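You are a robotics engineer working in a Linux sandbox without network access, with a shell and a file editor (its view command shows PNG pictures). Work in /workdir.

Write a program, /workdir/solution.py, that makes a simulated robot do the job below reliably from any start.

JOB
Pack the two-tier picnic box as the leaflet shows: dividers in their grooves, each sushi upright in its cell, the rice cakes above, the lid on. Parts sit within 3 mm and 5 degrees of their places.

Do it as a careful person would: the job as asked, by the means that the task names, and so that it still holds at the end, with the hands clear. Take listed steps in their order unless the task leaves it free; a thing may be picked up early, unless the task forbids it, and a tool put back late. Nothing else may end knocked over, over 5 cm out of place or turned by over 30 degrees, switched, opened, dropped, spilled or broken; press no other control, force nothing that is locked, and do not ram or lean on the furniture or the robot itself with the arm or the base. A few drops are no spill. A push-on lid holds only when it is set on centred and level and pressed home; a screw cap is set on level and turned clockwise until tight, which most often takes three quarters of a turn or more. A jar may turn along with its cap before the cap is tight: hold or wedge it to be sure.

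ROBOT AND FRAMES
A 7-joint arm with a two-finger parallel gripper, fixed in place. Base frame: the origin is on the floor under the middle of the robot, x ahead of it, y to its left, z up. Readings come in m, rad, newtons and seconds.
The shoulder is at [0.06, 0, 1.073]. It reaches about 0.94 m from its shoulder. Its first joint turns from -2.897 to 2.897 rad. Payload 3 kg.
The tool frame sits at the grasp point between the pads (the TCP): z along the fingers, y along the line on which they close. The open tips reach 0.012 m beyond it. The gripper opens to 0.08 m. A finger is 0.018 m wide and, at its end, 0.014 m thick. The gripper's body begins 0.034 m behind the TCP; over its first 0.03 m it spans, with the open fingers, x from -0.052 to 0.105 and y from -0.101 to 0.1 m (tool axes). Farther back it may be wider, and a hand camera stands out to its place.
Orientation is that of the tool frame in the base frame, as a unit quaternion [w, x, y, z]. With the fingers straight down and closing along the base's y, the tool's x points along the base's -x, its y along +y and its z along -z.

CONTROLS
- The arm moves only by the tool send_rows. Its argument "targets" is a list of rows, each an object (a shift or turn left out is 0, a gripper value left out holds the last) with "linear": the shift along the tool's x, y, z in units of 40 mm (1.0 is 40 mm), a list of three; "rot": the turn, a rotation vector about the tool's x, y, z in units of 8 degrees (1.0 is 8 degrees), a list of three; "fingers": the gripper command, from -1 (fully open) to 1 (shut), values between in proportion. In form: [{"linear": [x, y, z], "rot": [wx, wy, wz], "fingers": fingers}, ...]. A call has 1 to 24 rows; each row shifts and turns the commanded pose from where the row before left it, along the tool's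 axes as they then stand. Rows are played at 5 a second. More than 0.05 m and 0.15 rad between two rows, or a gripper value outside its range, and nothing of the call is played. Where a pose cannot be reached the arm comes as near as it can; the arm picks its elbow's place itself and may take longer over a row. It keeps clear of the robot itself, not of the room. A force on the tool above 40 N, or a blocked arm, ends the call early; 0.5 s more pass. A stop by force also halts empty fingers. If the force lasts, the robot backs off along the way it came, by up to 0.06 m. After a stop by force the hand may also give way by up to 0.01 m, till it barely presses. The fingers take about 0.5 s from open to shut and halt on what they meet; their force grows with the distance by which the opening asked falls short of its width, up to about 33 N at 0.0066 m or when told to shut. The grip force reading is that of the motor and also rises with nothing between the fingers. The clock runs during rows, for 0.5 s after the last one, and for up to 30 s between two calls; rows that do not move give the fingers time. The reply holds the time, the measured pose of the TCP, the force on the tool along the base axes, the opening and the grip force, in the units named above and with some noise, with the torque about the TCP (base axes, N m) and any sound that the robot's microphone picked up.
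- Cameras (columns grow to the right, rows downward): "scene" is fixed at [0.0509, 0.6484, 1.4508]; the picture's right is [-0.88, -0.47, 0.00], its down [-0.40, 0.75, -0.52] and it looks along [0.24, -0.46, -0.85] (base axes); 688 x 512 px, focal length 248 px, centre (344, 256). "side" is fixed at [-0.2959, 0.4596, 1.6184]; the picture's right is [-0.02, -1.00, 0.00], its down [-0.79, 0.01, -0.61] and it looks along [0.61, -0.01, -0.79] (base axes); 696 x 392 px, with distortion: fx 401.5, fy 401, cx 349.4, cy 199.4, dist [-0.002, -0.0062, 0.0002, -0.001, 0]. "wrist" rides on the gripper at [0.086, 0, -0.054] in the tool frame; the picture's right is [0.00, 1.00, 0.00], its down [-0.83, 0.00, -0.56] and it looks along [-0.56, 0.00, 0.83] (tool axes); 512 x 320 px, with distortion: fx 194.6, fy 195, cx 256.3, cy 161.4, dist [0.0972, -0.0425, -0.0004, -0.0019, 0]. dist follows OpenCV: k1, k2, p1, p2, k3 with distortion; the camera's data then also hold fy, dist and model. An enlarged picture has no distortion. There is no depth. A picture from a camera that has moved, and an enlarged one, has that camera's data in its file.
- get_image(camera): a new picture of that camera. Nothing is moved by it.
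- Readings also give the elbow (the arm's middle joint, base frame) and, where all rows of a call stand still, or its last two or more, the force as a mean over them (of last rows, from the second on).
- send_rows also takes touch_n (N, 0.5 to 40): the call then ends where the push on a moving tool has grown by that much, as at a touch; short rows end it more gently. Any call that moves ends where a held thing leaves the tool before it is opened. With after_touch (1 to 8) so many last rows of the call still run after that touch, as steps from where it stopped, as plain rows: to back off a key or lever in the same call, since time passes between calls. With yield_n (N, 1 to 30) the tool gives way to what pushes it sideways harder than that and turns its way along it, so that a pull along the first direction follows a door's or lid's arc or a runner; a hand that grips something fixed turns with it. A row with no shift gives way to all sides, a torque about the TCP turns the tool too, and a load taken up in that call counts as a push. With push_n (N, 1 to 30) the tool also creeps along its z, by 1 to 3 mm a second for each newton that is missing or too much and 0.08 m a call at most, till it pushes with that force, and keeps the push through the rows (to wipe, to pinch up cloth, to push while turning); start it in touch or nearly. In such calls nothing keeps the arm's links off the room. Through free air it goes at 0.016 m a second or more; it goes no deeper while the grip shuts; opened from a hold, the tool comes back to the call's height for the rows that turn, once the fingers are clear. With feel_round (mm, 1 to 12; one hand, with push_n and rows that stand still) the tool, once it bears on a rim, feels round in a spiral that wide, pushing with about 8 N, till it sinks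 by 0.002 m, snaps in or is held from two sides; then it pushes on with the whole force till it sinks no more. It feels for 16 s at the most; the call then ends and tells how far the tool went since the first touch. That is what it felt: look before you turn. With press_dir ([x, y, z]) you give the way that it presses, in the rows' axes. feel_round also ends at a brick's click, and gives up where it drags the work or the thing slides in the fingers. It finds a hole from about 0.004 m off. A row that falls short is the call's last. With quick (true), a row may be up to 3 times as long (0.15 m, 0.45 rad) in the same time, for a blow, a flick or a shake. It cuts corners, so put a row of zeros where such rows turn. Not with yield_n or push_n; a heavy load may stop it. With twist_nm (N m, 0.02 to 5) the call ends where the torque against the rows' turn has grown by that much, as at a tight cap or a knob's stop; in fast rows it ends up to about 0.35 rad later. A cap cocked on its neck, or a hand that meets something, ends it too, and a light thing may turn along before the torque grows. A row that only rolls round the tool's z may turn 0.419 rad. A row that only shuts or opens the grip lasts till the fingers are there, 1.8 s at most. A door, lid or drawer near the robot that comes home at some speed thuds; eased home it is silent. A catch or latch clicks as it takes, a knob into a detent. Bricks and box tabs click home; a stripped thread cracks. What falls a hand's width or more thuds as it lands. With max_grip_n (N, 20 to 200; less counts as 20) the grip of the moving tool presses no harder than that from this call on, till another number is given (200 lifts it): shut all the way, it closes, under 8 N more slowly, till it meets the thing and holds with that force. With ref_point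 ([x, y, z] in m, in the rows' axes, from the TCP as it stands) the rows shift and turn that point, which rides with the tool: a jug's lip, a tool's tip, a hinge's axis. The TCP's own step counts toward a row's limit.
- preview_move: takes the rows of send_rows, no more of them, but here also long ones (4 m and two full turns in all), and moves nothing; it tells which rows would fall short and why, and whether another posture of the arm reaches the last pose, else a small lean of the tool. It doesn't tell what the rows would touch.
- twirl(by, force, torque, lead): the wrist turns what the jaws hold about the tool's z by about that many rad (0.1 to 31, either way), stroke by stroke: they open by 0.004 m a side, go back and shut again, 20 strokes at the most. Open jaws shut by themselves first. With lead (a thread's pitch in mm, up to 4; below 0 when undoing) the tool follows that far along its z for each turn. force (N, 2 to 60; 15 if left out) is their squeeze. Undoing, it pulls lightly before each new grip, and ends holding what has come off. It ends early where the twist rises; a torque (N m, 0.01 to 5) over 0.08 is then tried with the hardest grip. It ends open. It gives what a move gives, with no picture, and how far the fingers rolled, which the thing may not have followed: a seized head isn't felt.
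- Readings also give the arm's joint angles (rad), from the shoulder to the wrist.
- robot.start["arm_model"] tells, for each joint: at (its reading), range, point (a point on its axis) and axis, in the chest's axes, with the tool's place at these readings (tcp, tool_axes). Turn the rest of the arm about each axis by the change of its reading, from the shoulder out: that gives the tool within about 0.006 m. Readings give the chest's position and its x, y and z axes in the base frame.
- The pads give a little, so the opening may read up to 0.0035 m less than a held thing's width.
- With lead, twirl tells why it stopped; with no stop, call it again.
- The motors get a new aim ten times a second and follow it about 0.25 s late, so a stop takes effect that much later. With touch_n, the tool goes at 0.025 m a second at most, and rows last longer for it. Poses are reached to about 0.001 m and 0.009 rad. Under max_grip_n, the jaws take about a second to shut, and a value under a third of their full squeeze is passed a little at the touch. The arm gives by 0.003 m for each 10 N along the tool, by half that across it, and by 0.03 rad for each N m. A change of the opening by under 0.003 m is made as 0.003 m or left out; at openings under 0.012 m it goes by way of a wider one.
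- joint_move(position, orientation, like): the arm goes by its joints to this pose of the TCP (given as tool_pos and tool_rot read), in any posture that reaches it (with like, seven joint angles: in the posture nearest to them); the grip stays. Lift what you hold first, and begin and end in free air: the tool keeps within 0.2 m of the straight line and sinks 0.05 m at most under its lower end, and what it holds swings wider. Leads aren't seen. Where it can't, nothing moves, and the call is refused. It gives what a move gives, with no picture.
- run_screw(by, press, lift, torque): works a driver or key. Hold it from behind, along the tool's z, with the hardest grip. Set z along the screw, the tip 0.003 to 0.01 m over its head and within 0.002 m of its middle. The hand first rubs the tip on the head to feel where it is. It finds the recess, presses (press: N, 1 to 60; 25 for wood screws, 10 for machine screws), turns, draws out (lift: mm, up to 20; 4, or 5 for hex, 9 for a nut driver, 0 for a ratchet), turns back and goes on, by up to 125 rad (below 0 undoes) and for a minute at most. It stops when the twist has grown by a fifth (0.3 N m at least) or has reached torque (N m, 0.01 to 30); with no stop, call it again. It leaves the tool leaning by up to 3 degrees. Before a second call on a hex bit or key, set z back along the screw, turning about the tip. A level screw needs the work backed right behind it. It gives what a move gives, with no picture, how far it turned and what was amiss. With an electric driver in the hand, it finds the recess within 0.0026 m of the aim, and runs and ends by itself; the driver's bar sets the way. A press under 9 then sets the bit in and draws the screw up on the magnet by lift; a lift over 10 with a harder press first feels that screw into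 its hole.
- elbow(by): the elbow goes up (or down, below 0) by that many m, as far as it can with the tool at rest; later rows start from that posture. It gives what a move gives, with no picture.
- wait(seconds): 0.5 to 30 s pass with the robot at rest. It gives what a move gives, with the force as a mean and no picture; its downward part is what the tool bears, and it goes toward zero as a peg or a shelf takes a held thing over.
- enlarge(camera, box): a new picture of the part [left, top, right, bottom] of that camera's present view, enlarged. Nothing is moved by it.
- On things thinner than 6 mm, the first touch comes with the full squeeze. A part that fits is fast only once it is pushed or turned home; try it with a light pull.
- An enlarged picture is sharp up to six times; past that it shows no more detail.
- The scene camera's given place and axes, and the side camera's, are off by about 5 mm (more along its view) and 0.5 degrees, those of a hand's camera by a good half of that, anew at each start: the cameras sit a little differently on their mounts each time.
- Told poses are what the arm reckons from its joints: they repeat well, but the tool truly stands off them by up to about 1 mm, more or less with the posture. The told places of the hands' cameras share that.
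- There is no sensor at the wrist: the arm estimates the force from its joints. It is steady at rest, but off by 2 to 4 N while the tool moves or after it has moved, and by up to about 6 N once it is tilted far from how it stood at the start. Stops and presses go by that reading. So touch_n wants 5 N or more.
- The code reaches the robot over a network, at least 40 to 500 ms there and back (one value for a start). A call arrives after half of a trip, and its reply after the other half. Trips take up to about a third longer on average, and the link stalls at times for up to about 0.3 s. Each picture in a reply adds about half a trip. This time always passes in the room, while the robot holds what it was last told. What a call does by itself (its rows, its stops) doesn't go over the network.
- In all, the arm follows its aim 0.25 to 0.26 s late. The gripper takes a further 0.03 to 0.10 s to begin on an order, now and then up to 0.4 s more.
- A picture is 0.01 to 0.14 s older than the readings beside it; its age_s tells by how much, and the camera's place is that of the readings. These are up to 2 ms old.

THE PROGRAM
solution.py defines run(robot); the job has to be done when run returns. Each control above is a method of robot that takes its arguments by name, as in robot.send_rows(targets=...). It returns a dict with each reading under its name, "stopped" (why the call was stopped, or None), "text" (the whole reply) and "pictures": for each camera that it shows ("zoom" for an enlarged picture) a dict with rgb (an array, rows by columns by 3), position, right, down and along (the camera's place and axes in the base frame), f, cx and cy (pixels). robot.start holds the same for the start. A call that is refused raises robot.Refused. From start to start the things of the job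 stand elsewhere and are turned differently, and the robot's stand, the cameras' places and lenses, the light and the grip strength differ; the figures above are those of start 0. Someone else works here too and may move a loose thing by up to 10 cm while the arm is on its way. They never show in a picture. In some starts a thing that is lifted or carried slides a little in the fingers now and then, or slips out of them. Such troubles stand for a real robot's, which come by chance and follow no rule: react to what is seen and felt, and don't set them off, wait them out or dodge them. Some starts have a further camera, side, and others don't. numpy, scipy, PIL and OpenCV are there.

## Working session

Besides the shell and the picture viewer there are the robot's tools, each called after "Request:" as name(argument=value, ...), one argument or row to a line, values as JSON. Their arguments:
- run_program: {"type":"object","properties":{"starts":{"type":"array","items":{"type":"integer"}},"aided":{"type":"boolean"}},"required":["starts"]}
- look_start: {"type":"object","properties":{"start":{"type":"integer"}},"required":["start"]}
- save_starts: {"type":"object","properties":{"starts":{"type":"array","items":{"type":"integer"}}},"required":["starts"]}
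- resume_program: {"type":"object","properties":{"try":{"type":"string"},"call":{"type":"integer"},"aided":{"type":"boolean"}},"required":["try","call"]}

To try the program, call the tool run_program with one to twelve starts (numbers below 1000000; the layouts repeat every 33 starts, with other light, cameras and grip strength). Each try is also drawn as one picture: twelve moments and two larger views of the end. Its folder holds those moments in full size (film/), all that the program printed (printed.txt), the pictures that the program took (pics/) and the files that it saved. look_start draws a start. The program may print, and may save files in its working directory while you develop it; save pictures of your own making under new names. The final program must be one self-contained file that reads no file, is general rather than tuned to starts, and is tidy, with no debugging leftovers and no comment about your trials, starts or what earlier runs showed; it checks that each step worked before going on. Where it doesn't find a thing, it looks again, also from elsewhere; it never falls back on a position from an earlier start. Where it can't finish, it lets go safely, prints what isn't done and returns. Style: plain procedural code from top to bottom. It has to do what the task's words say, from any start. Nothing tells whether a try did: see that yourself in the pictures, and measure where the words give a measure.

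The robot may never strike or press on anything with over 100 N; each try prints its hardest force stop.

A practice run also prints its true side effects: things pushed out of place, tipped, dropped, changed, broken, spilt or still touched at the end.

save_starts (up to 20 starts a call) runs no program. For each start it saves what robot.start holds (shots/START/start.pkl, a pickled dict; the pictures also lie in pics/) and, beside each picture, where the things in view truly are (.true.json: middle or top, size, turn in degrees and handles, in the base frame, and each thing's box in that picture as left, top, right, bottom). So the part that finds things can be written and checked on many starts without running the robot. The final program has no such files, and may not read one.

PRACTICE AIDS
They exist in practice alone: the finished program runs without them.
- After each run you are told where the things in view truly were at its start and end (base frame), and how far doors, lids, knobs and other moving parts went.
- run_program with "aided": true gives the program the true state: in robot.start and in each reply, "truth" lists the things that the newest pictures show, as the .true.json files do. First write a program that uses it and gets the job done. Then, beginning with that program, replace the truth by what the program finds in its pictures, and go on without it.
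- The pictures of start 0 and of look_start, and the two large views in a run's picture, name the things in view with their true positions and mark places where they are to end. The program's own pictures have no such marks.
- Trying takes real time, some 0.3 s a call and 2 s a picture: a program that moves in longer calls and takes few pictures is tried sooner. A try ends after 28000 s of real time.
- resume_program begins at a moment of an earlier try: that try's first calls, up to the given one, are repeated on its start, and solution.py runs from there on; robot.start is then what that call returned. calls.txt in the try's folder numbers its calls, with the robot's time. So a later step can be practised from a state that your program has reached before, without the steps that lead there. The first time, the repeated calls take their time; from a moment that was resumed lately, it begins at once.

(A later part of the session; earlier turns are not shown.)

```bash
cd /workdir; ls runs; ls runs/007*; cat runs/007*/printed.txt | cut -c1-150
```

```text
002_start1
003_start1
004_start1
005_start16
006_start1
007_start12
007_start2
007_start7
runs/007_start12:
calls.txt
cap.pkl
film
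film.png
pics
printed.txt
solution.py

runs/007_start2:
calls.txt
cap.pkl
film
film.png
pics
printed.txt
solution.py

runs/007_start7:
calls.txt
cap.pkl
film
film.png
pics
printed.txt
solution.py
go None [0.0007 0.0035] [ 1.02  0.19 -0.62  1.94  0.13  1.04 -0.09] [0.534 0.   ]
go None [0.0007 0.0088] [ 1.14  0.7  -0.59  1.51  0.42  1.06  1.07] [ 0.62  -1.294]
go None [0.0009 0.0093] [ 0.96  0.5  -0.37  1.91  0.31  0.6  -0.21] [0.54 0.  ]
go None [0.0007 0.0047] [ 0.78  0.67 -0.21  1.42 -0.05  1.09 -1.38] [0.639 1.405]
go None [0.0007 0.0047] [ 0.54  0.57  0.1   1.65 -0.19  0.68 -2.75] [0.598 2.863]
go None [0.001 0.004] [ 0.46  0.17 -0.34  1.95  0.07  1.03 -0.69] [0.534 0.647]
go None [0.0012 0.0045] [ 0.79 -0.18 -0.13  2.36 -0.03  0.96 -0.1 ] [0.425 0.121]
go None [0.0019 0.0067] [ 1.02 -0.02  0.23  2.18  0.01  0.99  0.46] [ 0.476 -0.474]
go None [0.0004 0.002 ] [ 1.02 -0.02  0.23  2.18  0.01  0.98  0.46] [ 0.475 -0.47 ]
go None [0.0011 0.0028] [ 1.09  0.49  0.26  2.05 -0.21  0.63 -0.11] [0.506 0.25 ]
go None [0.0013 0.0035] [ 1.07  0.41  0.29  2.06 -0.18  0.7  -0.13] [0.507 0.252]
go None [0.0014 0.0067] [ 0.92  0.18 -0.07  2.52  0.03  0.43  0.96] [ 0.375 -0.989]
go None [0.0009 0.002 ] [ 0.92  0.1  -0.07  2.53  0.01  0.51  0.98] [ 0.375 -0.986]
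go None [0.0022 0.0091] [ 1.18  1.2   0.06  0.75 -0.06  1.19  0.98] [ 0.71 -0.96]
go None [0.0018 0.0049] [ 1.18  1.1   0.06  0.8  -0.06  1.24  0.98] [ 0.712 -0.967]
go None [0.001  0.0079] [ 0.87  0.57  0.2   1.7  -0.14  0.89  0.08] [0.587 0.   ]
go None [0.0018 0.0031] [ 0.49  0.12  0.07  2.46 -0.02  0.56 -0.21] [0.393 0.225]
go None [0.0007 0.0038] [ 0.28  0.54 -0.12  1.92  0.09  0.69 -0.34] [0.54  0.278]
go None [0.0005 0.0037] [ 0.39  0.3   0.14  1.75 -0.05  1.1   0.03] [0.577 0.   ]
go None [0.0009 0.0089] [ 0.74  0.84  0.03  1.13 -0.03  1.16  1.31] [ 0.681 -1.288]
go None [0.0007 0.0098] [ 0.48  0.65  0.24  1.63 -0.2   0.71  0.11] [0.601 0.   ]
go None [0.0011 0.0058] [ 0.51  0.97  0.35  0.92 -0.47  1.34 -1.23] [0.7   1.404]
go None [0.0006 0.0073] [ 0.29  0.88  0.6   1.26 -0.66  0.93 -2.56] [0.659 2.864]
go None [0.0025 0.0065] [-0.03  0.29  0.24  1.78 -0.07  1.08 -0.56] [0.572 0.6  ]
go None [0.0016 0.0042] [ 0.21 -0.04  0.46  2.19  0.02  0.99 -0.13] [0.471 0.109]
go None [0.0005 0.0021] [ 0.52  0.15  0.73  2.01 -0.12  1.02  0.52] [ 0.518 -0.435]
go None [0.0005 0.0028] [ 0.52  0.15  0.73  2.01 -0.12  1.02  0.51] [ 0.518 -0.435]
go None [0.0006 0.0045] [ 0.58  0.54  0.7   2.14 -0.57  0.66 -0.05] [0.477 0.436]
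go None [0.0011 0.0048] [ 0.52  0.45  0.76  2.15 -0.48  0.71 -0.1 ] [0.477 0.435]
go None [0.0012 0.0064] [ 0.59  0.51  0.32  2.01 -0.25  0.65  1.1 ] [ 0.515 -0.937]
go None [0.0019 0.0049] [ 0.57  0.44  0.34  2.02 -0.22  0.71  1.08] [ 0.515 -0.936]
go None [0.001  0.0063] [ 0.53  0.26  0.42  2.48 -0.26  0.44  0.86] [ 0.389 -0.675]
go None [0.0001 0.0028] [ 0.48  0.12  0.49  2.48 -0.11  0.56  0.75] [ 0.388 -0.675]
go None [0.0015 0.0058] [ 0.63  0.78  0.51  1.44 -0.41  1.03  0.21] [0.633 0.   ]
go None [0.0006 0.0024] [ 0.1   0.26  0.47  2.3  -0.2   0.62 -0.06] [0.442 0.204]
go None [0.0019 0.0068] [-0.05  0.66  0.28  1.73 -0.24  0.79 -0.09] [0.581 0.235]
go None [0.0008 0.004 ] [ 0.49  0.2   0.02  1.9  -0.    1.05  0.  ] [0.545 0.   ]
go None [0.0003 0.0029] [ 0.75  0.68 -0.06  1.42  0.04  1.05  1.28] [ 0.64  -1.292]
go None [0.0012 0.0038] [ 0.5   0.53  0.15  1.83 -0.12  0.63  0.08] [0.559 0.   ]
go None [0.0009 0.0046] [ 0.44  0.76  0.3   1.28 -0.41  1.19 -1.2 ] [0.659 1.405]
go None [0.0012 0.0068] [ 0.19  0.72  0.58  1.53 -0.61  0.8  -2.53] [0.618 2.863]
go None [0.0007 0.0099] [-0.    0.29  0.2   1.78 -0.06  1.09 -0.56] [0.572 0.6  ]
go None [0.0016 0.0037] [ 0.25 -0.04  0.43  2.2   0.02  0.98 -0.13] [0.471 0.109]
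go None [0.0016 0.0042] [ 0.55  0.15  0.7   2.01 -0.11  1.02  0.52] [ 0.518 -0.435]
go None [0.0004 0.0048] [ 0.55  0.15  0.7   2.01 -0.11  1.02  0.51] [ 0.518 -0.437]
go None [0.001  0.0034] [ 0.9   0.73  0.48  1.72 -0.44  0.8   1.05] [ 0.58  -0.791]
go None [0.0018 0.0049] [ 0.88  0.65  0.51  1.73 -0.4   0.86  1.03] [ 0.58  -0.789]
go None [0.0009 0.0031] [ 0.61  0.34  0.51  2.38 -0.36  0.49  0.9 ] [ 0.416 -0.646]
go None [0.0003 0.0049] [ 0.56  0.23  0.58  2.38 -0.23  0.58  0.82] [ 0.415 -0.649]
go None [0.001 0.007] [ 0.99  1.22  0.42  0.77 -0.42  1.21  0.67] [ 0.71  -0.547]
go None [0.0003 0.0045] [ 0.99  1.15  0.43  0.78 -0.4   1.27  0.67] [ 0.71  -0.548]
go None [0.0008 0.0068] [ 0.56  0.76  0.55  1.49 -0.44  1.02  0.23] [0.624 0.   ]
go None [0.0011 0.0029] [ 0.04  0.26  0.53  2.3  -0.23  0.62 -0.04] [0.441 0.204]
go None [0.0015 0.0021] [-0.09  0.67  0.32  1.73 -0.28  0.79 -0.07] [0.581 0.235]
```

```bash
cd /workdir && ls -la . dev runs && cat dev/p1.py
```

```text
.:
total 48
drwxr-xr-x  8 agent agent 4096 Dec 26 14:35 .
drwxr-xr-x 22 root  root  4096 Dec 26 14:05 ..
drwxr-xr-x  2 agent agent 4096 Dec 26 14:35 dev
drwxr-xr-x  2 agent agent 4096 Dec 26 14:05 pics
drwxr-xr-x 10 agent agent 4096 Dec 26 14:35 runs
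drwxr-xr-x 22 agent agent 4096 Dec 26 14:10 shots
-rw-r--r--  1 agent agent 9082 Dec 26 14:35 solution.py
drwxr-xr-x  3 agent agent 4096 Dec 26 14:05 start0
drwxr-xr-x  2 agent agent 4096 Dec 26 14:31 tmp

dev:
total 52
drwxr-xr-x 2 agent agent 4096 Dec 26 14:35 .
drwxr-xr-x 8 agent agent 4096 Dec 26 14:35 ..
-rw-r--r-- 1 agent agent 3732 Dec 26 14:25 ba.py
-rw-r--r-- 1 agent agent 2491 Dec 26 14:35 cap.py
-rw-r--r-- 1 agent agent 1196 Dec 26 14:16 common.py
-rw-r--r-- 1 agent agent 1507 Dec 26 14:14 e1.py
-rw-r--r-- 1 agent agent 2998 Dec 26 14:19 e2.py
-rw-r--r-- 1 agent agent 3514 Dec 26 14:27 e3.py
-rw-r--r-- 1 agent agent 2448 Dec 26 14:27 lib0.py
-rw-r--r-- 1 agent agent 1222 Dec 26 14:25 meas.py
-rw-r--r-- 1 agent agent  841 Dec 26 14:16 mont.py
-rw-r--r-- 1 agent agent 6591 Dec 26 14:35 p1.py

runs:
total 40
drwxr-xr-x 10 agent agent 4096 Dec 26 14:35 .
drwxr-xr-x  8 agent agent 4096 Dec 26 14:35 ..
drwxr-xr-x  3 agent agent 4096 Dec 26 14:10 002_start1
drwxr-xr-x  4 agent agent 4096 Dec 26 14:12 003_start1
drwxr-xr-x  4 agent agent 4096 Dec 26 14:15 004_start1
drwxr-xr-x  4 agent agent 4096 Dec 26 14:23 005_start16
drwxr-xr-x  4 agent agent 4096 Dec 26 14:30 006_start1
drwxr-xr-x  4 agent agent 4096 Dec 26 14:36 007_start12
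drwxr-xr-x  4 agent agent 4096 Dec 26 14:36 007_start2
drwxr-xr-x  4 agent agent 4096 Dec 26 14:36 007_start7
"""Packs the two-tier picnic box in the order of its leaflet, guided by the wrist camera."""
from types import SimpleNamespace

import cv2
import numpy as np
from scipy.ndimage import gaussian_filter1d, map_coordinates
from scipy.optimize import least_squares
from scipy.spatial.transform import Rotation

MM = 0.001
DEG = np.pi / 180
UP = np.array([0.0, 0.0, 1.0])

# The arm and the hand.
DOWN = np.diag([-1.0, 1.0, -1.0])
WRIST_BACK, WRIST_ASIDE = 0.207, 0.088
WRIST_NEAR, WRIST_FAR = 0.225, 0.711
TWIST_MIN, TWIST_MAX = -102 * DEG, 192 * DEG
FULL_OPENING = 0.08

# What is known of the robot and the table at present.
now = SimpleNamespace()


class Trouble(Exception):
    """A step has not worked."""


# ---------------------------------------------------------------- geometry

def turn(vector):
    return Rotation.from_rotvec(vector).as_matrix()


def turn_vector(matrix):
    return Rotation.from_matrix(matrix).as_rotvec()


def spin(angle):
    c, s = np.cos(angle), np.sin(angle)
    return np.array([[c, -s, 0.0], [s, c, 0.0], [0.0, 0.0, 1.0]])


def unit(vector):
    return vector / np.maximum(np.linalg.norm(vector, axis=-1, keepdims=True), 1e-12)


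def length(vector):
    return float(np.linalg.norm(vector))


def bearing(vector):
    return float(np.arctan2(vector[1], vector[0]))


def wrap(angle, period=2 * np.pi):
    return (angle + period / 2) % period - period / 2


def angle_between(a, b):
    return float(np.arctan2(length(np.cross(a, b)), np.dot(a, b)))


def shortest_turn(a, b):
    """The turn vector that takes the direction a to the direction b."""
    return unit(np.cross(a, b) + [1e-12, 0, 0]) * angle_between(a, b)


def pose(position, rotation):
    matrix = np.eye(4)
    matrix[:3, :3], matrix[:3, 3] = rotation, position
    return matrix


def apply(matrix, points):
    return np.asarray(points, float) @ matrix[:3, :3].T + matrix[:3, 3]


def inverse(matrix):
    return pose(-matrix[:3, :3].T @ matrix[:3, 3], matrix[:3, :3].T)


def raised(matrix, height):
    return pose(matrix[:3, 3] + height * UP, matrix[:3, :3])


def nudged(matrix, change):
    """A pose shifted and turned along its own axes by six numbers."""
    return matrix @ pose(change[:3], turn(change[3:6]))


def hand(heading, lean=0.0):
    """Fingers down, the camera looking toward heading; a lean points the fingers that way too."""
    return spin(heading) @ DOWN @ turn([0.0, -lean, 0.0])


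# ---------------------------------------------------------------- moving the arm

def keep(reply):
    """Note the readings of a reply and return why its call was stopped, if it was."""
    w, x, y, z = reply['tool_rot']
    now.tool = pose(reply['tool_pos'], Rotation.from_quat([x, y, z, w]).as_matrix())
    now.opening, now.squeeze = reply['opening'], reply['gripper_force']
    now.force, now.joints = np.array(reply['ft_force']), np.array(reply['joint angles'])
    return reply['stopped']


def wrist_state(tools):
    """For tool poses: the wrist's distance from the shoulder, and the hand's twist."""
    x, z = tools[..., :3, 0], tools[..., :3, 2]
    out = tools[..., :3, 3] - WRIST_BACK * z - now.shoulder
    aside = unit(out - z * np.sum(out * z, -1, keepdims=True))
    twist = np.arctan2(np.sum(np.cross(aside, x) * z, -1), -np.sum(aside * x, -1))
    middle = (TWIST_MIN + TWIST_MAX) / 2
    return np.linalg.norm(out - WRIST_ASIDE * aside, axis=-1), middle + wrap(twist - middle)


def reachable(tools, spare=0.0):
    distance, twist = wrist_state(tools)
    return ((distance > WRIST_NEAR) & (distance < WRIST_FAR - spare)
            & (twist > TWIST_MIN) & (twist < TWIST_MAX))


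def within_reach(tool):
    """The pose, moved toward or away from the robot as far as the arm needs."""
    tool = tool.copy()
    for _ in range(4):
        distance = wrist_state(tool)[0]
        excess = distance - np.clip(distance, WRIST_NEAR, WRIST_FAR)
        tool[:2, 3] -= 1.05 * excess * unit((tool[:3, 3] - now.shoulder)[:2])
    return tool


def line(start, end, step=0.045):
    """Poses from start to end, a row apart; the hand turns the way that its last joint allows."""
    tilts, headings = [], []
    for tool in (start, end):
        tilts.append(shortest_turn(-UP, tool[:3, 2]))
        heading = bearing(-turn(-tilts[-1]) @ tool[:3, 0])
        nearly = bearing(tool[:3, 3] - now.shoulder) + wrist_state(tool)[1]
        headings.append(nearly + wrap(heading - nearly))
    swing = abs(headings[1] - headings[0]) + length(tilts[1] - tilts[0])
    count = max(1, int(np.ceil(max(length(end[:3, 3] - start[:3, 3]) / step, swing / 0.14))))
    shares = np.arange(1, count + 1) / count
    if count > 2:
        shares = np.r_[0.4 / count, 0.4 / count + shares * (1 - 0.8 / count), 1.0]
    return [pose(start[:3, 3] + s * (end[:3, 3] - start[:3, 3]),
                 turn(tilts[0] + s * (tilts[1] - tilts[0]))
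                 @ hand(headings[0] + s * (headings[1] - headings[0]))) for s in shares]


def finger_command(opening):
    return float(np.clip(1 - 2 * opening / FULL_OPENING, -1, 1))


def follow(tools, opening=None, **options):
    """Send the tool through these poses. Returns why it stopped early, or None."""
    rows, last = [], now.tool
    for tool in tools:
        change = inverse(last) @ tool
        shift, swing = change[:3, 3], turn_vector(change[:3, :3])
        parts = max(1, int(np.ceil(max(length(shift) / 0.049, length(swing) / 0.148))))
        for part in range(parts):
            along = turn(-swing * part / parts) @ shift / parts
            rows.append({'linear': (along / 0.04).tolist(), 'rot': (swing / parts / (8 * DEG)).tolist()})
        last = tool
    if opening is not None:
        rows[0]['fingers'] = finger_command(opening)
    for first in range(0, len(rows), 24):
        stopped = keep(now.robot.send_rows(targets=rows[first:first + 24], **options))
        if stopped:
            return stopped
    return None


def miss(tool):
    """How far the tool is from a pose, in m and in rad."""
    change = inverse(now.tool) @ tool
    return length(change[:3, 3]), length(turn_vector(change[:3, :3]))


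def settle(tool, near=0.5 * MM, square=0.5 * DEG, tries=3):
    """Correct what the joints' friction leaves of a move."""
    for _ in range(tries):
        distance, angle = miss(tool)
        if distance < near and angle < square:
            break
        stopped = follow(line(now.tool, tool, 0.02))
        if stopped:
            return stopped
    return None


def set_opening(opening, rows=1):
    return keep(now.robot.send_rows(targets=[{'fingers': finger_command(opening)}] * rows))
```

```bash
cd /workdir && cat dev/cap.py dev/common.py dev/ba.py dev/mont.py dev/meas.py
```

```text
import json
CAM=np.array([0.086,0,-0.054]); ALONG=np.array([-0.56,0,0.828])
def aim(pt,dist,heading,lean=0):
    R=hand(heading,lean); return within_reach(pose(np.array(pt)-R@ALONG*dist-R@CAM, R))
LOG=[]
def go(T,opening=None):
    s=follow([within_reach(t) for t in line(now.tool,T)],opening)
    print('go',s,np.round(miss(T),4),np.round(now.joints,2),np.round(wrist_state(T),3))
def shot(tag,pt=None,k=1):
    if pt is None: r=now.robot.get_image(camera='wrist'); pic=r['pictures']['wrist']
    else:
        d=apply(inverse(now.tool),pt)-CAM; z=d@ALONG; u=256+195*d[1]/z; v=160+195*(d@[-0.828,0,-0.56])/z
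        bw,bh=256/k,160/k; u=np.clip(u,bw,512-bw); v=np.clip(v,bh,320-bh)
        r=now.robot.enlarge(camera='wrist',box=[int(u-bw),int(v-bh),int(u+bw),int(v+bh)]); pic=r['pictures']['zoom']
    LOG.append(dict(tag=tag,pic=pic,tool=now.tool.copy(),opening=now.opening,truth=r.get('truth')))
def run(robot):
    import pickle
    now.robot=robot; keep(robot.start); now.shoulder=np.array(robot.start['chest position'])+robot.start['arm_model']['point'][0]
    T=robot.start['truth']; F=lambda n:[t for t in T if n in t['name']]
    lo=np.array(F('lower')[0]['centre']); up=np.array(F('upper')[0]['centre']); pl=F('plain')[0]; a=pl['yaw']*DEG
    u,v=spin(a).T[:2]; o=np.array(pl['centre'])+0.233*v; o[2]=0.74
    mid=(lo+up)/2; h=bearing(mid-now.shoulder); p=mid-0.17*spin(h)[:,0]; p[2]=1.04
    go(pose(p,hand(h)),0.08); shot('first')
    h=bearing(lo-now.shoulder)
    for dh,lean,dist in((-70,0,.25),(0,10,.22),(80,-10,.25),(165,-15,.25)):
        go(aim(lo+0.02*UP,dist,h+dh*DEG,lean*DEG)); shot('cal',lo+0.02*UP,1.7)
    shot('fing',apply(now.tool,[0,0,0]),2)
    for du in(0.25,-0.05,-0.35):
        go(within_reach(pose(o+du*u-0.21*v+0.30*UP,hand(a+90*DEG)))); shot('survey')
    fd=[t for t in T if 'sushi' in t['name'] or 'roll' in t['name']]; fd.sort(key=lambda t:(-t['tilt'],t['yaw']))
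    for t in fd[:3]:
        c=np.array(t['centre']); go(raised(now.tool,max(0,0.88-now.tool[2,3]))); go(within_reach(pose(c+0.085*UP,hand(bearing(c-now.shoulder)+t['yaw']*DEG/3))),0.05); shot('hover')
    go(raised(now.tool,0.05))
    li=np.array(F('lid')[0]['centre']); go(aim(li,0.25,bearing(li-now.shoulder)),0.0); shot('lid')
    shot('fing',apply(now.tool,[0,0,0]),4)
    rk=o-0.177*v+0.02*UP; go(aim(rk,0.22,a+90*DEG),0.08); shot('rack',rk,2.2)
    ck=o-0.15*v+0.27*u; go(aim(ck,0.2,a+70*DEG)); shot('cakes')
    pickle.dump(dict(log=LOG,start=robot.start),open('cap.pkl','wb'))
import pickle, json, numpy as np, cv2, glob
def load_start(s):
    st=pickle.load(open(f'/workdir/shots/{s}/start.pkl','rb'))
    th={}
    for f in glob.glob(f'/workdir/shots/{s}/pics/*.true.json'):
        for t in json.load(open(f))['things']:
            th[(t['name'],tuple(t['centre']))]=t
    return st,list(th.values())
def load_pic(run,i):
    f=sorted(glob.glob(f'{run}/pics/{i:03d}_*.png'))[0]
    c=json.load(open(f[:-4]+'.json'))
    for k in ('position','right','down','along','dist'):
        if k in c: c[k]=np.array(c[k],float)
    c['rgb']=cv2.imread(f)[...,::-1].copy(); c['name']=f
    return c
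def project(c,P):
    d=np.asarray(P,float)-c['position']; z=d@c['along']
    x=d@c['right']/z; y=d@c['down']/z
    if 'dist' in c:
        k1,k2,p1,p2,k3=c['dist']; r2=x*x+y*y; g=1+k1*r2+k2*r2*r2+k3*r2**3
        x,y=x*g+2*p1*x*y+p2*(r2+2*x*x),y*g+p1*(r2+2*y*y)+2*p2*x*y
    return np.stack([c['cx']+c['f']*x,c['cy']+c.get('fy',c['f'])*y],-1)
def plane(c,o,a,b,w,h,res):
    X,Y=np.meshgrid(np.arange(w)*res,np.arange(h)*res)
    P=np.asarray(o)+X[...,None]*a+Y[...,None]*b
    uv=project(c,P).astype(np.float32)
    return cv2.remap(c['rgb'],uv[...,0],uv[...,1],cv2.INTER_CUBIC)
import sys; sys.path.insert(0,'/workdir/dev')
from common import load_pic
import numpy as np, cv2
from scipy.spatial.transform import Rotation as Rot
from scipy.optimize import least_squares
from scipy.ndimage import map_coordinates, gaussian_filter1d
def rv(v): return Rot.from_rotvec(v).as_matrix()
def campose(c,cal):
    R=np.column_stack([c['right'],c['down'],c['along']]); U,_,V=np.linalg.svd(R); R=U@V
    return c['position']+R@cal[:3], R@rv(cal[3:6])
def proj(c,cal,P):
    p,R=campose(c,cal); d=(np.asarray(P,float)-p)@R
    x=d[...,0]/d[...,2]; y=d[...,1]/d[...,2]
    if 'dist' in c:
        k1,k2,p1,p2,k3=c['dist']; r2=x*x+y*y; g=1+k1*r2+k2*r2*r2+k3*r2**3
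        x,y=x*g+2*p1*x*y+p2*(r2+2*x*x),y*g+p1*(r2+2*y*y)+2*p2*x*y
    return np.stack([c['cx']+c['f']*x-.5,c['cy']+c.get('fy',c['f'])*y-.5],-1)
def ray(c,cal,uv):
    p,R=campose(c,cal); uv=np.array(uv,float).reshape(-1,1,2)+.5
    K=np.array([[c['f'],0,c['cx']],[0,c.get('fy',c['f']),c['cy']],[0,0,1]])
    n=cv2.undistortPoints(uv,K,c.get('dist',np.zeros(5))).reshape(-1,2)
    d=np.c_[n,np.ones(len(n))]@R.T
    return p,d/np.linalg.norm(d,axis=1)[:,None]
def tri(obs,cal):
    A=np.zeros((3,3));b=np.zeros(3)
    for c,uv in obs:
        p,d=ray(c,cal,uv); M=np.eye(3)-np.outer(d[0],d[0]); A+=M;b+=M@p
    return np.linalg.solve(A,b)
def rect(L,W,n=40):
    t=np.linspace(-.46,.46,n); o=np.ones(n); z=0*o
    P=np.r_[np.c_[t*L,-o*W/2,z],np.c_[t*L,o*W/2,z],np.c_[-o*L/2,t*W,z],np.c_[o*L/2,t*W,z]]
    N=np.r_[np.c_[z,o,z],np.c_[z,-o,z],np.c_[o,z,z],np.c_[-o,z,z]]
    return P,N
def search(c,cal,img,P,N,w):
    uv=proj(c,cal,P); T=np.cross(N,[0,0,1.]); t=proj(c,cal,P+1e-3*T)-uv; t/=np.linalg.norm(t,axis=1)[:,None]
    n=np.c_[-t[:,1],t[:,0]]; n*=np.sign(((proj(c,cal,P+1e-3*N)-uv)*n).sum(1))[:,None]
    s=np.arange(-w-3,w+3.01,.5); pts=uv[:,None,None]+s[None,:,None,None]*n[:,None,None]+np.arange(-2,3)[None,None,:,None]*t[:,None,None]
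    pr=map_coordinates(img,[pts[...,1],pts[...,0]],order=1,cval=np.nan).mean(2)
    ok=~np.isnan(pr).any(1); g=gaussian_filter1d(np.nan_to_num(pr),1.6,axis=1,order=1)[:,5:-5]
    k=g[:,1:-1].argmax(1)+1; i=np.arange(len(k)); a,b,cc=g[i,k-1],g[i,k],g[i,k+1]
    off=s[5:-5][k]+.25*(a-cc)/np.minimum(a-2*b+cc,-1e-6)
    ok&=(b>2.0)&(b>=a)&(b>=cc)
    return uv+off[:,None]*n,n,ok
if __name__=='__main__':
    run='runs/004_start1'
    ids=[15,16,17,18,31,32,2,14,29,20]
    cs=[load_pic(run,i) for i in ids]; ims=[c['rgb'][...,0].astype(float)-c['rgb'][...,1] for c in cs]
    up=[load_pic(run,i) for i in (34,35,37,14)]
    x=np.r_[np.zeros(6),.548,.336,.792,np.radians(-45),.181,.157, .775,.144,.790,np.radians(-36)]
    allc=[(c,0) for c in cs]+[(c,1) for c in up]
    def model(x,k):
        P,N=rect(x[10],x[11]); q=x[6:10] if k==0 else x[12:16]; R=rv([0,0,q[3]]); return P@R.T+q[:3],N@R.T
    for wm in (.008,.004,.002,.001,.001):
        obs=[]
        for c,k in allc:
            P,N=model(x,k); img=c['rgb'][...,0].astype(float)-c['rgb'][...,1]
            obs.append(search(c,x[:6],img,P,N,max(2,round(wm*c['f']/.25))))
        def res(x,split=False):
            out=[]
            for (c,k),(q,n,ok) in zip(allc,obs):
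                P,N=model(x,k); out.append((((proj(c,x[:6],P)-q)*n).sum(1)/c['f']*250)[ok])
            if split: return out
            return np.r_[np.concatenate(out),x[:3]/.003*.3,x[3:6]/.005*.3]
        x=least_squares(res,x,loss='cauchy',f_scale=wm*200,x_scale=1e-3).x
        print(np.round(x[:3]*1000,2),np.round(np.degrees(x[3:6]),3),np.round(x[6:9],4),np.degrees(x[9]).round(2),x[10:12].round(4),x[12:15].round(4),np.degrees(x[15]).round(2))
    print([(len(r),round(float(np.median(r)),2),round(float(np.median(abs(r))),2)) for r in res(x,True)])
    np.save('tmp/cal004.npy',x)
import sys, cv2, numpy as np, glob
# mont.py out cols run idx...
out,cols,run=sys.argv[1],int(sys.argv[2]),sys.argv[3]
sc=1.0
ims=[]
for a in sys.argv[4:]:
    if a.startswith('x'): sc=float(a[1:]); continue
    if '-' in a: lo,hi=a.split('-'); ids=range(int(lo),int(hi)+1)
    else: ids=[int(a)]
    for i in ids:
        fs=sorted(glob.glob(f'{run}/pics/{i:03d}_*.png'))
        if not fs: continue
        im=cv2.imread(fs[0]); im=cv2.resize(im,None,fx=sc,fy=sc,interpolation=cv2.INTER_CUBIC if sc>1 else cv2.INTER_AREA)
        cv2.putText(im,str(i),(4,16),0,0.55,(0,255,255),1); ims.append(im)
H=max(i.shape[0] for i in ims); W=max(i.shape[1] for i in ims)
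rows=-(-len(ims)//cols); M=np.zeros((rows*H,cols*W,3),np.uint8)
for k,im in enumerate(ims): M[k//cols*H:k//cols*H+im.shape[0],k%cols*W:k%cols*W+im.shape[1]]=im
cv2.imwrite(out,M)
from ba import *
def ortho(c,cal,o,a,b,x0,x1,y0,y1,res=0.2,step=10,gain=1.3):
    # plane o + x a + y b, mm ranges; y up
    xs=np.arange(x0,x1,res); ys=np.arange(y1,y0,-res); X,Y=np.meshgrid(xs,ys)
    P=np.asarray(o)+X[...,None]*1e-3*np.array(a)+Y[...,None]*1e-3*np.array(b)
    uv=proj(c,cal,P).astype(np.float32)
    im=cv2.remap(c['rgb'],uv[...,0],uv[...,1],cv2.INTER_CUBIC); im=np.clip(im*gain,0,255).astype(np.uint8)[...,::-1].copy()
    for x in range(int(np.ceil(x0/step))*step,int(x1)+1,step):
        u=int(round((x-x0)/res)); ov=im.copy(); cv2.line(ov,(u,0),(u,im.shape[0]),(255,255,0),1); im=cv2.addWeighted(ov,.3,im,.7,0); cv2.putText(im,str(x),(u+1,10),0,.35,(255,255,255),1)
    for y in range(int(np.ceil(y0/step))*step,int(y1)+1,step):
        u=int(round((y1-y)/res)); ov=im.copy(); cv2.line(ov,(0,u),(im.shape[1],u),(255,255,0),1); im=cv2.addWeighted(ov,.3,im,.7,0); cv2.putText(im,str(y),(1,u-1),0,.35,(255,255,255),1)
    return im
def stack(rows):
    rs=[]
    for r in rows:
        H=max(i.shape[0] for i in r); rs.append(np.hstack([np.pad(i,((0,H-i.shape[0]),(0,4),(0,0))) for i in r]))
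    W=max(i.shape[1] for i in rs); return np.vstack([np.pad(i,((0,4),(0,W-i.shape[1]),(0,0))) for i in rs])
```

```bash
cd /workdir && cat > tmp/m1.py <<'E'
import pickle,cv2,numpy as np,sys
d=pickle.load(open(sys.argv[1]+'/cap.pkl','rb'))
ims=[]
for i,l in enumerate(d['log']):
    im=l['pic']['rgb'][...,::-1].copy(); print(i,l['tag'],im.shape,{k:(np.round(v,3) if k not in('model',) else v) for k,v in l['pic'].items() if k in('f','cx','cy','age_s')})
    im=cv2.resize(im,(512,320),interpolation=cv2.INTER_AREA); cv2.putText(im,f"{i} {l['tag']}",(4,16),0,.55,(0,255,255),1); ims.append(im)
while len(ims)%4: ims.append(ims[0]*0)
cv2.imwrite('tmp/m.png',np.vstack([np.hstack(ims[i:i+4]) for i in range(0,len(ims),4)]))
print(d['log'][0]['pic'].keys(), d['start'].keys(), d['start']['pictures'].keys())
for t in d['start']['truth']: print(t)
E
python3 tmp/m1.py runs/007_start2
```

```text
0 first (320, 512, 3) {'f': np.float64(194.6), 'cx': np.float64(256.3), 'cy': np.float64(161.4), 'age_s': np.float64(0.039)}
1 cal (320, 512, 3) {'f': np.float64(338.5), 'cx': np.float64(256.1), 'cy': np.float64(165.3), 'age_s': np.float64(0.03)}
2 cal (320, 512, 3) {'f': np.float64(338.5), 'cx': np.float64(257.7), 'cy': np.float64(163.7), 'age_s': np.float64(0.032)}
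3 cal (320, 512, 3) {'f': np.float64(338.5), 'cx': np.float64(256.1), 'cy': np.float64(162.1), 'age_s': np.float64(0.045)}
4 cal (320, 512, 3) {'f': np.float64(338.5), 'cx': np.float64(257.7), 'cy': np.float64(163.7), 'age_s': np.float64(0.022)}
5 fing (320, 512, 3) {'f': np.float64(402.0), 'cx': np.float64(255.6), 'cy': np.float64(4.6), 'age_s': np.float64(0.043)}
6 survey (320, 512, 3) {'f': np.float64(194.6), 'cx': np.float64(256.3), 'cy': np.float64(161.4), 'age_s': np.float64(0.05)}
7 survey (320, 512, 3) {'f': np.float64(194.6), 'cx': np.float64(256.3), 'cy': np.float64(161.4), 'age_s': np.float64(0.024)}
8 survey (320, 512, 3) {'f': np.float64(194.6), 'cx': np.float64(256.3), 'cy': np.float64(161.4), 'age_s': np.float64(0.053)}
9 hover (320, 512, 3) {'f': np.float64(194.6), 'cx': np.float64(256.3), 'cy': np.float64(161.4), 'age_s': np.float64(0.026)}
10 hover (320, 512, 3) {'f': np.float64(194.6), 'cx': np.float64(256.3), 'cy': np.float64(161.4), 'age_s': np.float64(0.053)}
11 hover (320, 512, 3) {'f': np.float64(194.6), 'cx': np.float64(256.3), 'cy': np.float64(161.4), 'age_s': np.float64(0.03)}
12 lid (320, 512, 3) {'f': np.float64(194.6), 'cx': np.float64(256.3), 'cy': np.float64(161.4), 'age_s': np.float64(0.023)}
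13 fing (320, 512, 3) {'f': np.float64(783.4), 'cx': np.float64(258.4), 'cy': np.float64(-171.4), 'age_s': np.float64(0.043)}
14 rack (320, 512, 3) {'f': np.float64(435.8), 'cx': np.float64(256.9), 'cy': np.float64(163.9), 'age_s': np.float64(0.03)}
15 cakes (320, 512, 3) {'f': np.float64(194.6), 'cx': np.float64(256.3), 'cy': np.float64(161.4), 'age_s': np.float64(0.039)}
dict_keys(['position', 'right', 'down', 'along', 'f', 'cx', 'cy', 'fy', 'dist', 'model', 'age_s', 'rgb']) dict_keys(['stopped', 'text', 'time_s', 'tool_pos', 'tool_rot', 'ft_force', 'torque', 'opening', 'gripper_force', 'joint angles', 'elbow', 'chest position', 'chest axes', 'truth', 'pictures', 'arm_model']) dict_keys(['scene', 'wrist', 'side'])
{'name': 'lower tier', 'centre': [0.664, 0.496, 0.767], 'size': [0.19, 0.166, 0.05], 'yaw': -46.0, 'tilt': 0, 'foot_top_z': [0.742, 0.792]}
{'name': 'upper tier', 'centre': [0.866, 0.295, 0.765], 'size': [0.19, 0.166, 0.05], 'yaw': 41.0, 'tilt': 0, 'foot_top_z': [0.74, 0.79]}
{'name': 'picnic box lid', 'centre': [0.469, 0.657, 0.754], 'size': [0.19, 0.166, 0.028], 'yaw': -33.0, 'tilt': 0, 'foot_top_z': [0.74, 0.768]}
{'name': 'long notched divider', 'centre': [0.569, 0.356, 0.756], 'size': [0.179, 0.004, 0.024], 'yaw': -45.0, 'tilt': 0, 'foot_top_z': [0.744, 0.768]}
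{'name': 'long notched divider', 'centre': [0.549, 0.337, 0.756], 'size': [0.179, 0.004, 0.024], 'yaw': -45.0, 'tilt': 0, 'foot_top_z': [0.744, 0.768]}
{'name': 'short notched divider', 'centre': [0.529, 0.317, 0.756], 'size': [0.155, 0.004, 0.024], 'yaw': -45.0, 'tilt': 0, 'foot_top_z': [0.744, 0.768]}
{'name': 'short notched divider', 'centre': [0.509, 0.297, 0.756], 'size': [0.155, 0.004, 0.024], 'yaw': -45.0, 'tilt': 0, 'foot_top_z': [0.744, 0.768]}
{'name': 'plain divider', 'centre': [0.489, 0.277, 0.756], 'size': [0.155, 0.004, 0.024], 'yaw': -45.0, 'tilt': 0, 'foot_top_z': [0.744, 0.768]}
{'name': 'salmon sushi', 'centre': [0.221, 0.541, 0.758], 'size': [0.034, 0.034, 0.028], 'yaw': 75.0, 'tilt': 36, 'foot_top_z': [0.733, 0.783]}
{'name': 'salmon sushi', 'centre': [0.432, 0.474, 0.764], 'size': [0.034, 0.034, 0.028], 'yaw': -161.0, 'tilt': 0, 'foot_top_z': [0.75, 0.778]}
{'name': 'tuna sushi', 'centre': [0.175, 0.617, 0.754], 'size': [0.034, 0.034, 0.028], 'yaw': 145.0, 'tilt': 0, 'foot_top_z': [0.74, 0.768]}
{'name': 'tuna sushi', 'centre': [0.635, 0.351, 0.756], 'size': [0.034, 0.034, 0.028], 'yaw': 79.0, 'tilt': 0, 'foot_top_z': [0.742, 0.77]}
{'name': 'egg sushi', 'centre': [0.321, 0.398, 0.754], 'size': [0.034, 0.034, 0.028], 'yaw': -116.0, 'tilt': 0, 'foot_top_z': [0.74, 0.768]}
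{'name': 'egg sushi', 'centre': [0.399, 0.413, 0.764], 'size': [0.034, 0.034, 0.028], 'yaw': 165.0, 'tilt': 0, 'foot_top_z': [0.75, 0.778]}
{'name': 'cucumber roll', 'centre': [0.234, 0.76, 0.753], 'size': [0.034, 0.034, 0.027], 'yaw': -53.0, 'tilt': 0, 'foot_top_z': [0.74, 0.767]}
{'name': 'cucumber roll', 'centre': [0.345, 0.515, 0.763], 'size': [0.034, 0.034, 0.027], 'yaw': -36.0, 'tilt': 0, 'foot_top_z': [0.75, 0.777]}
```

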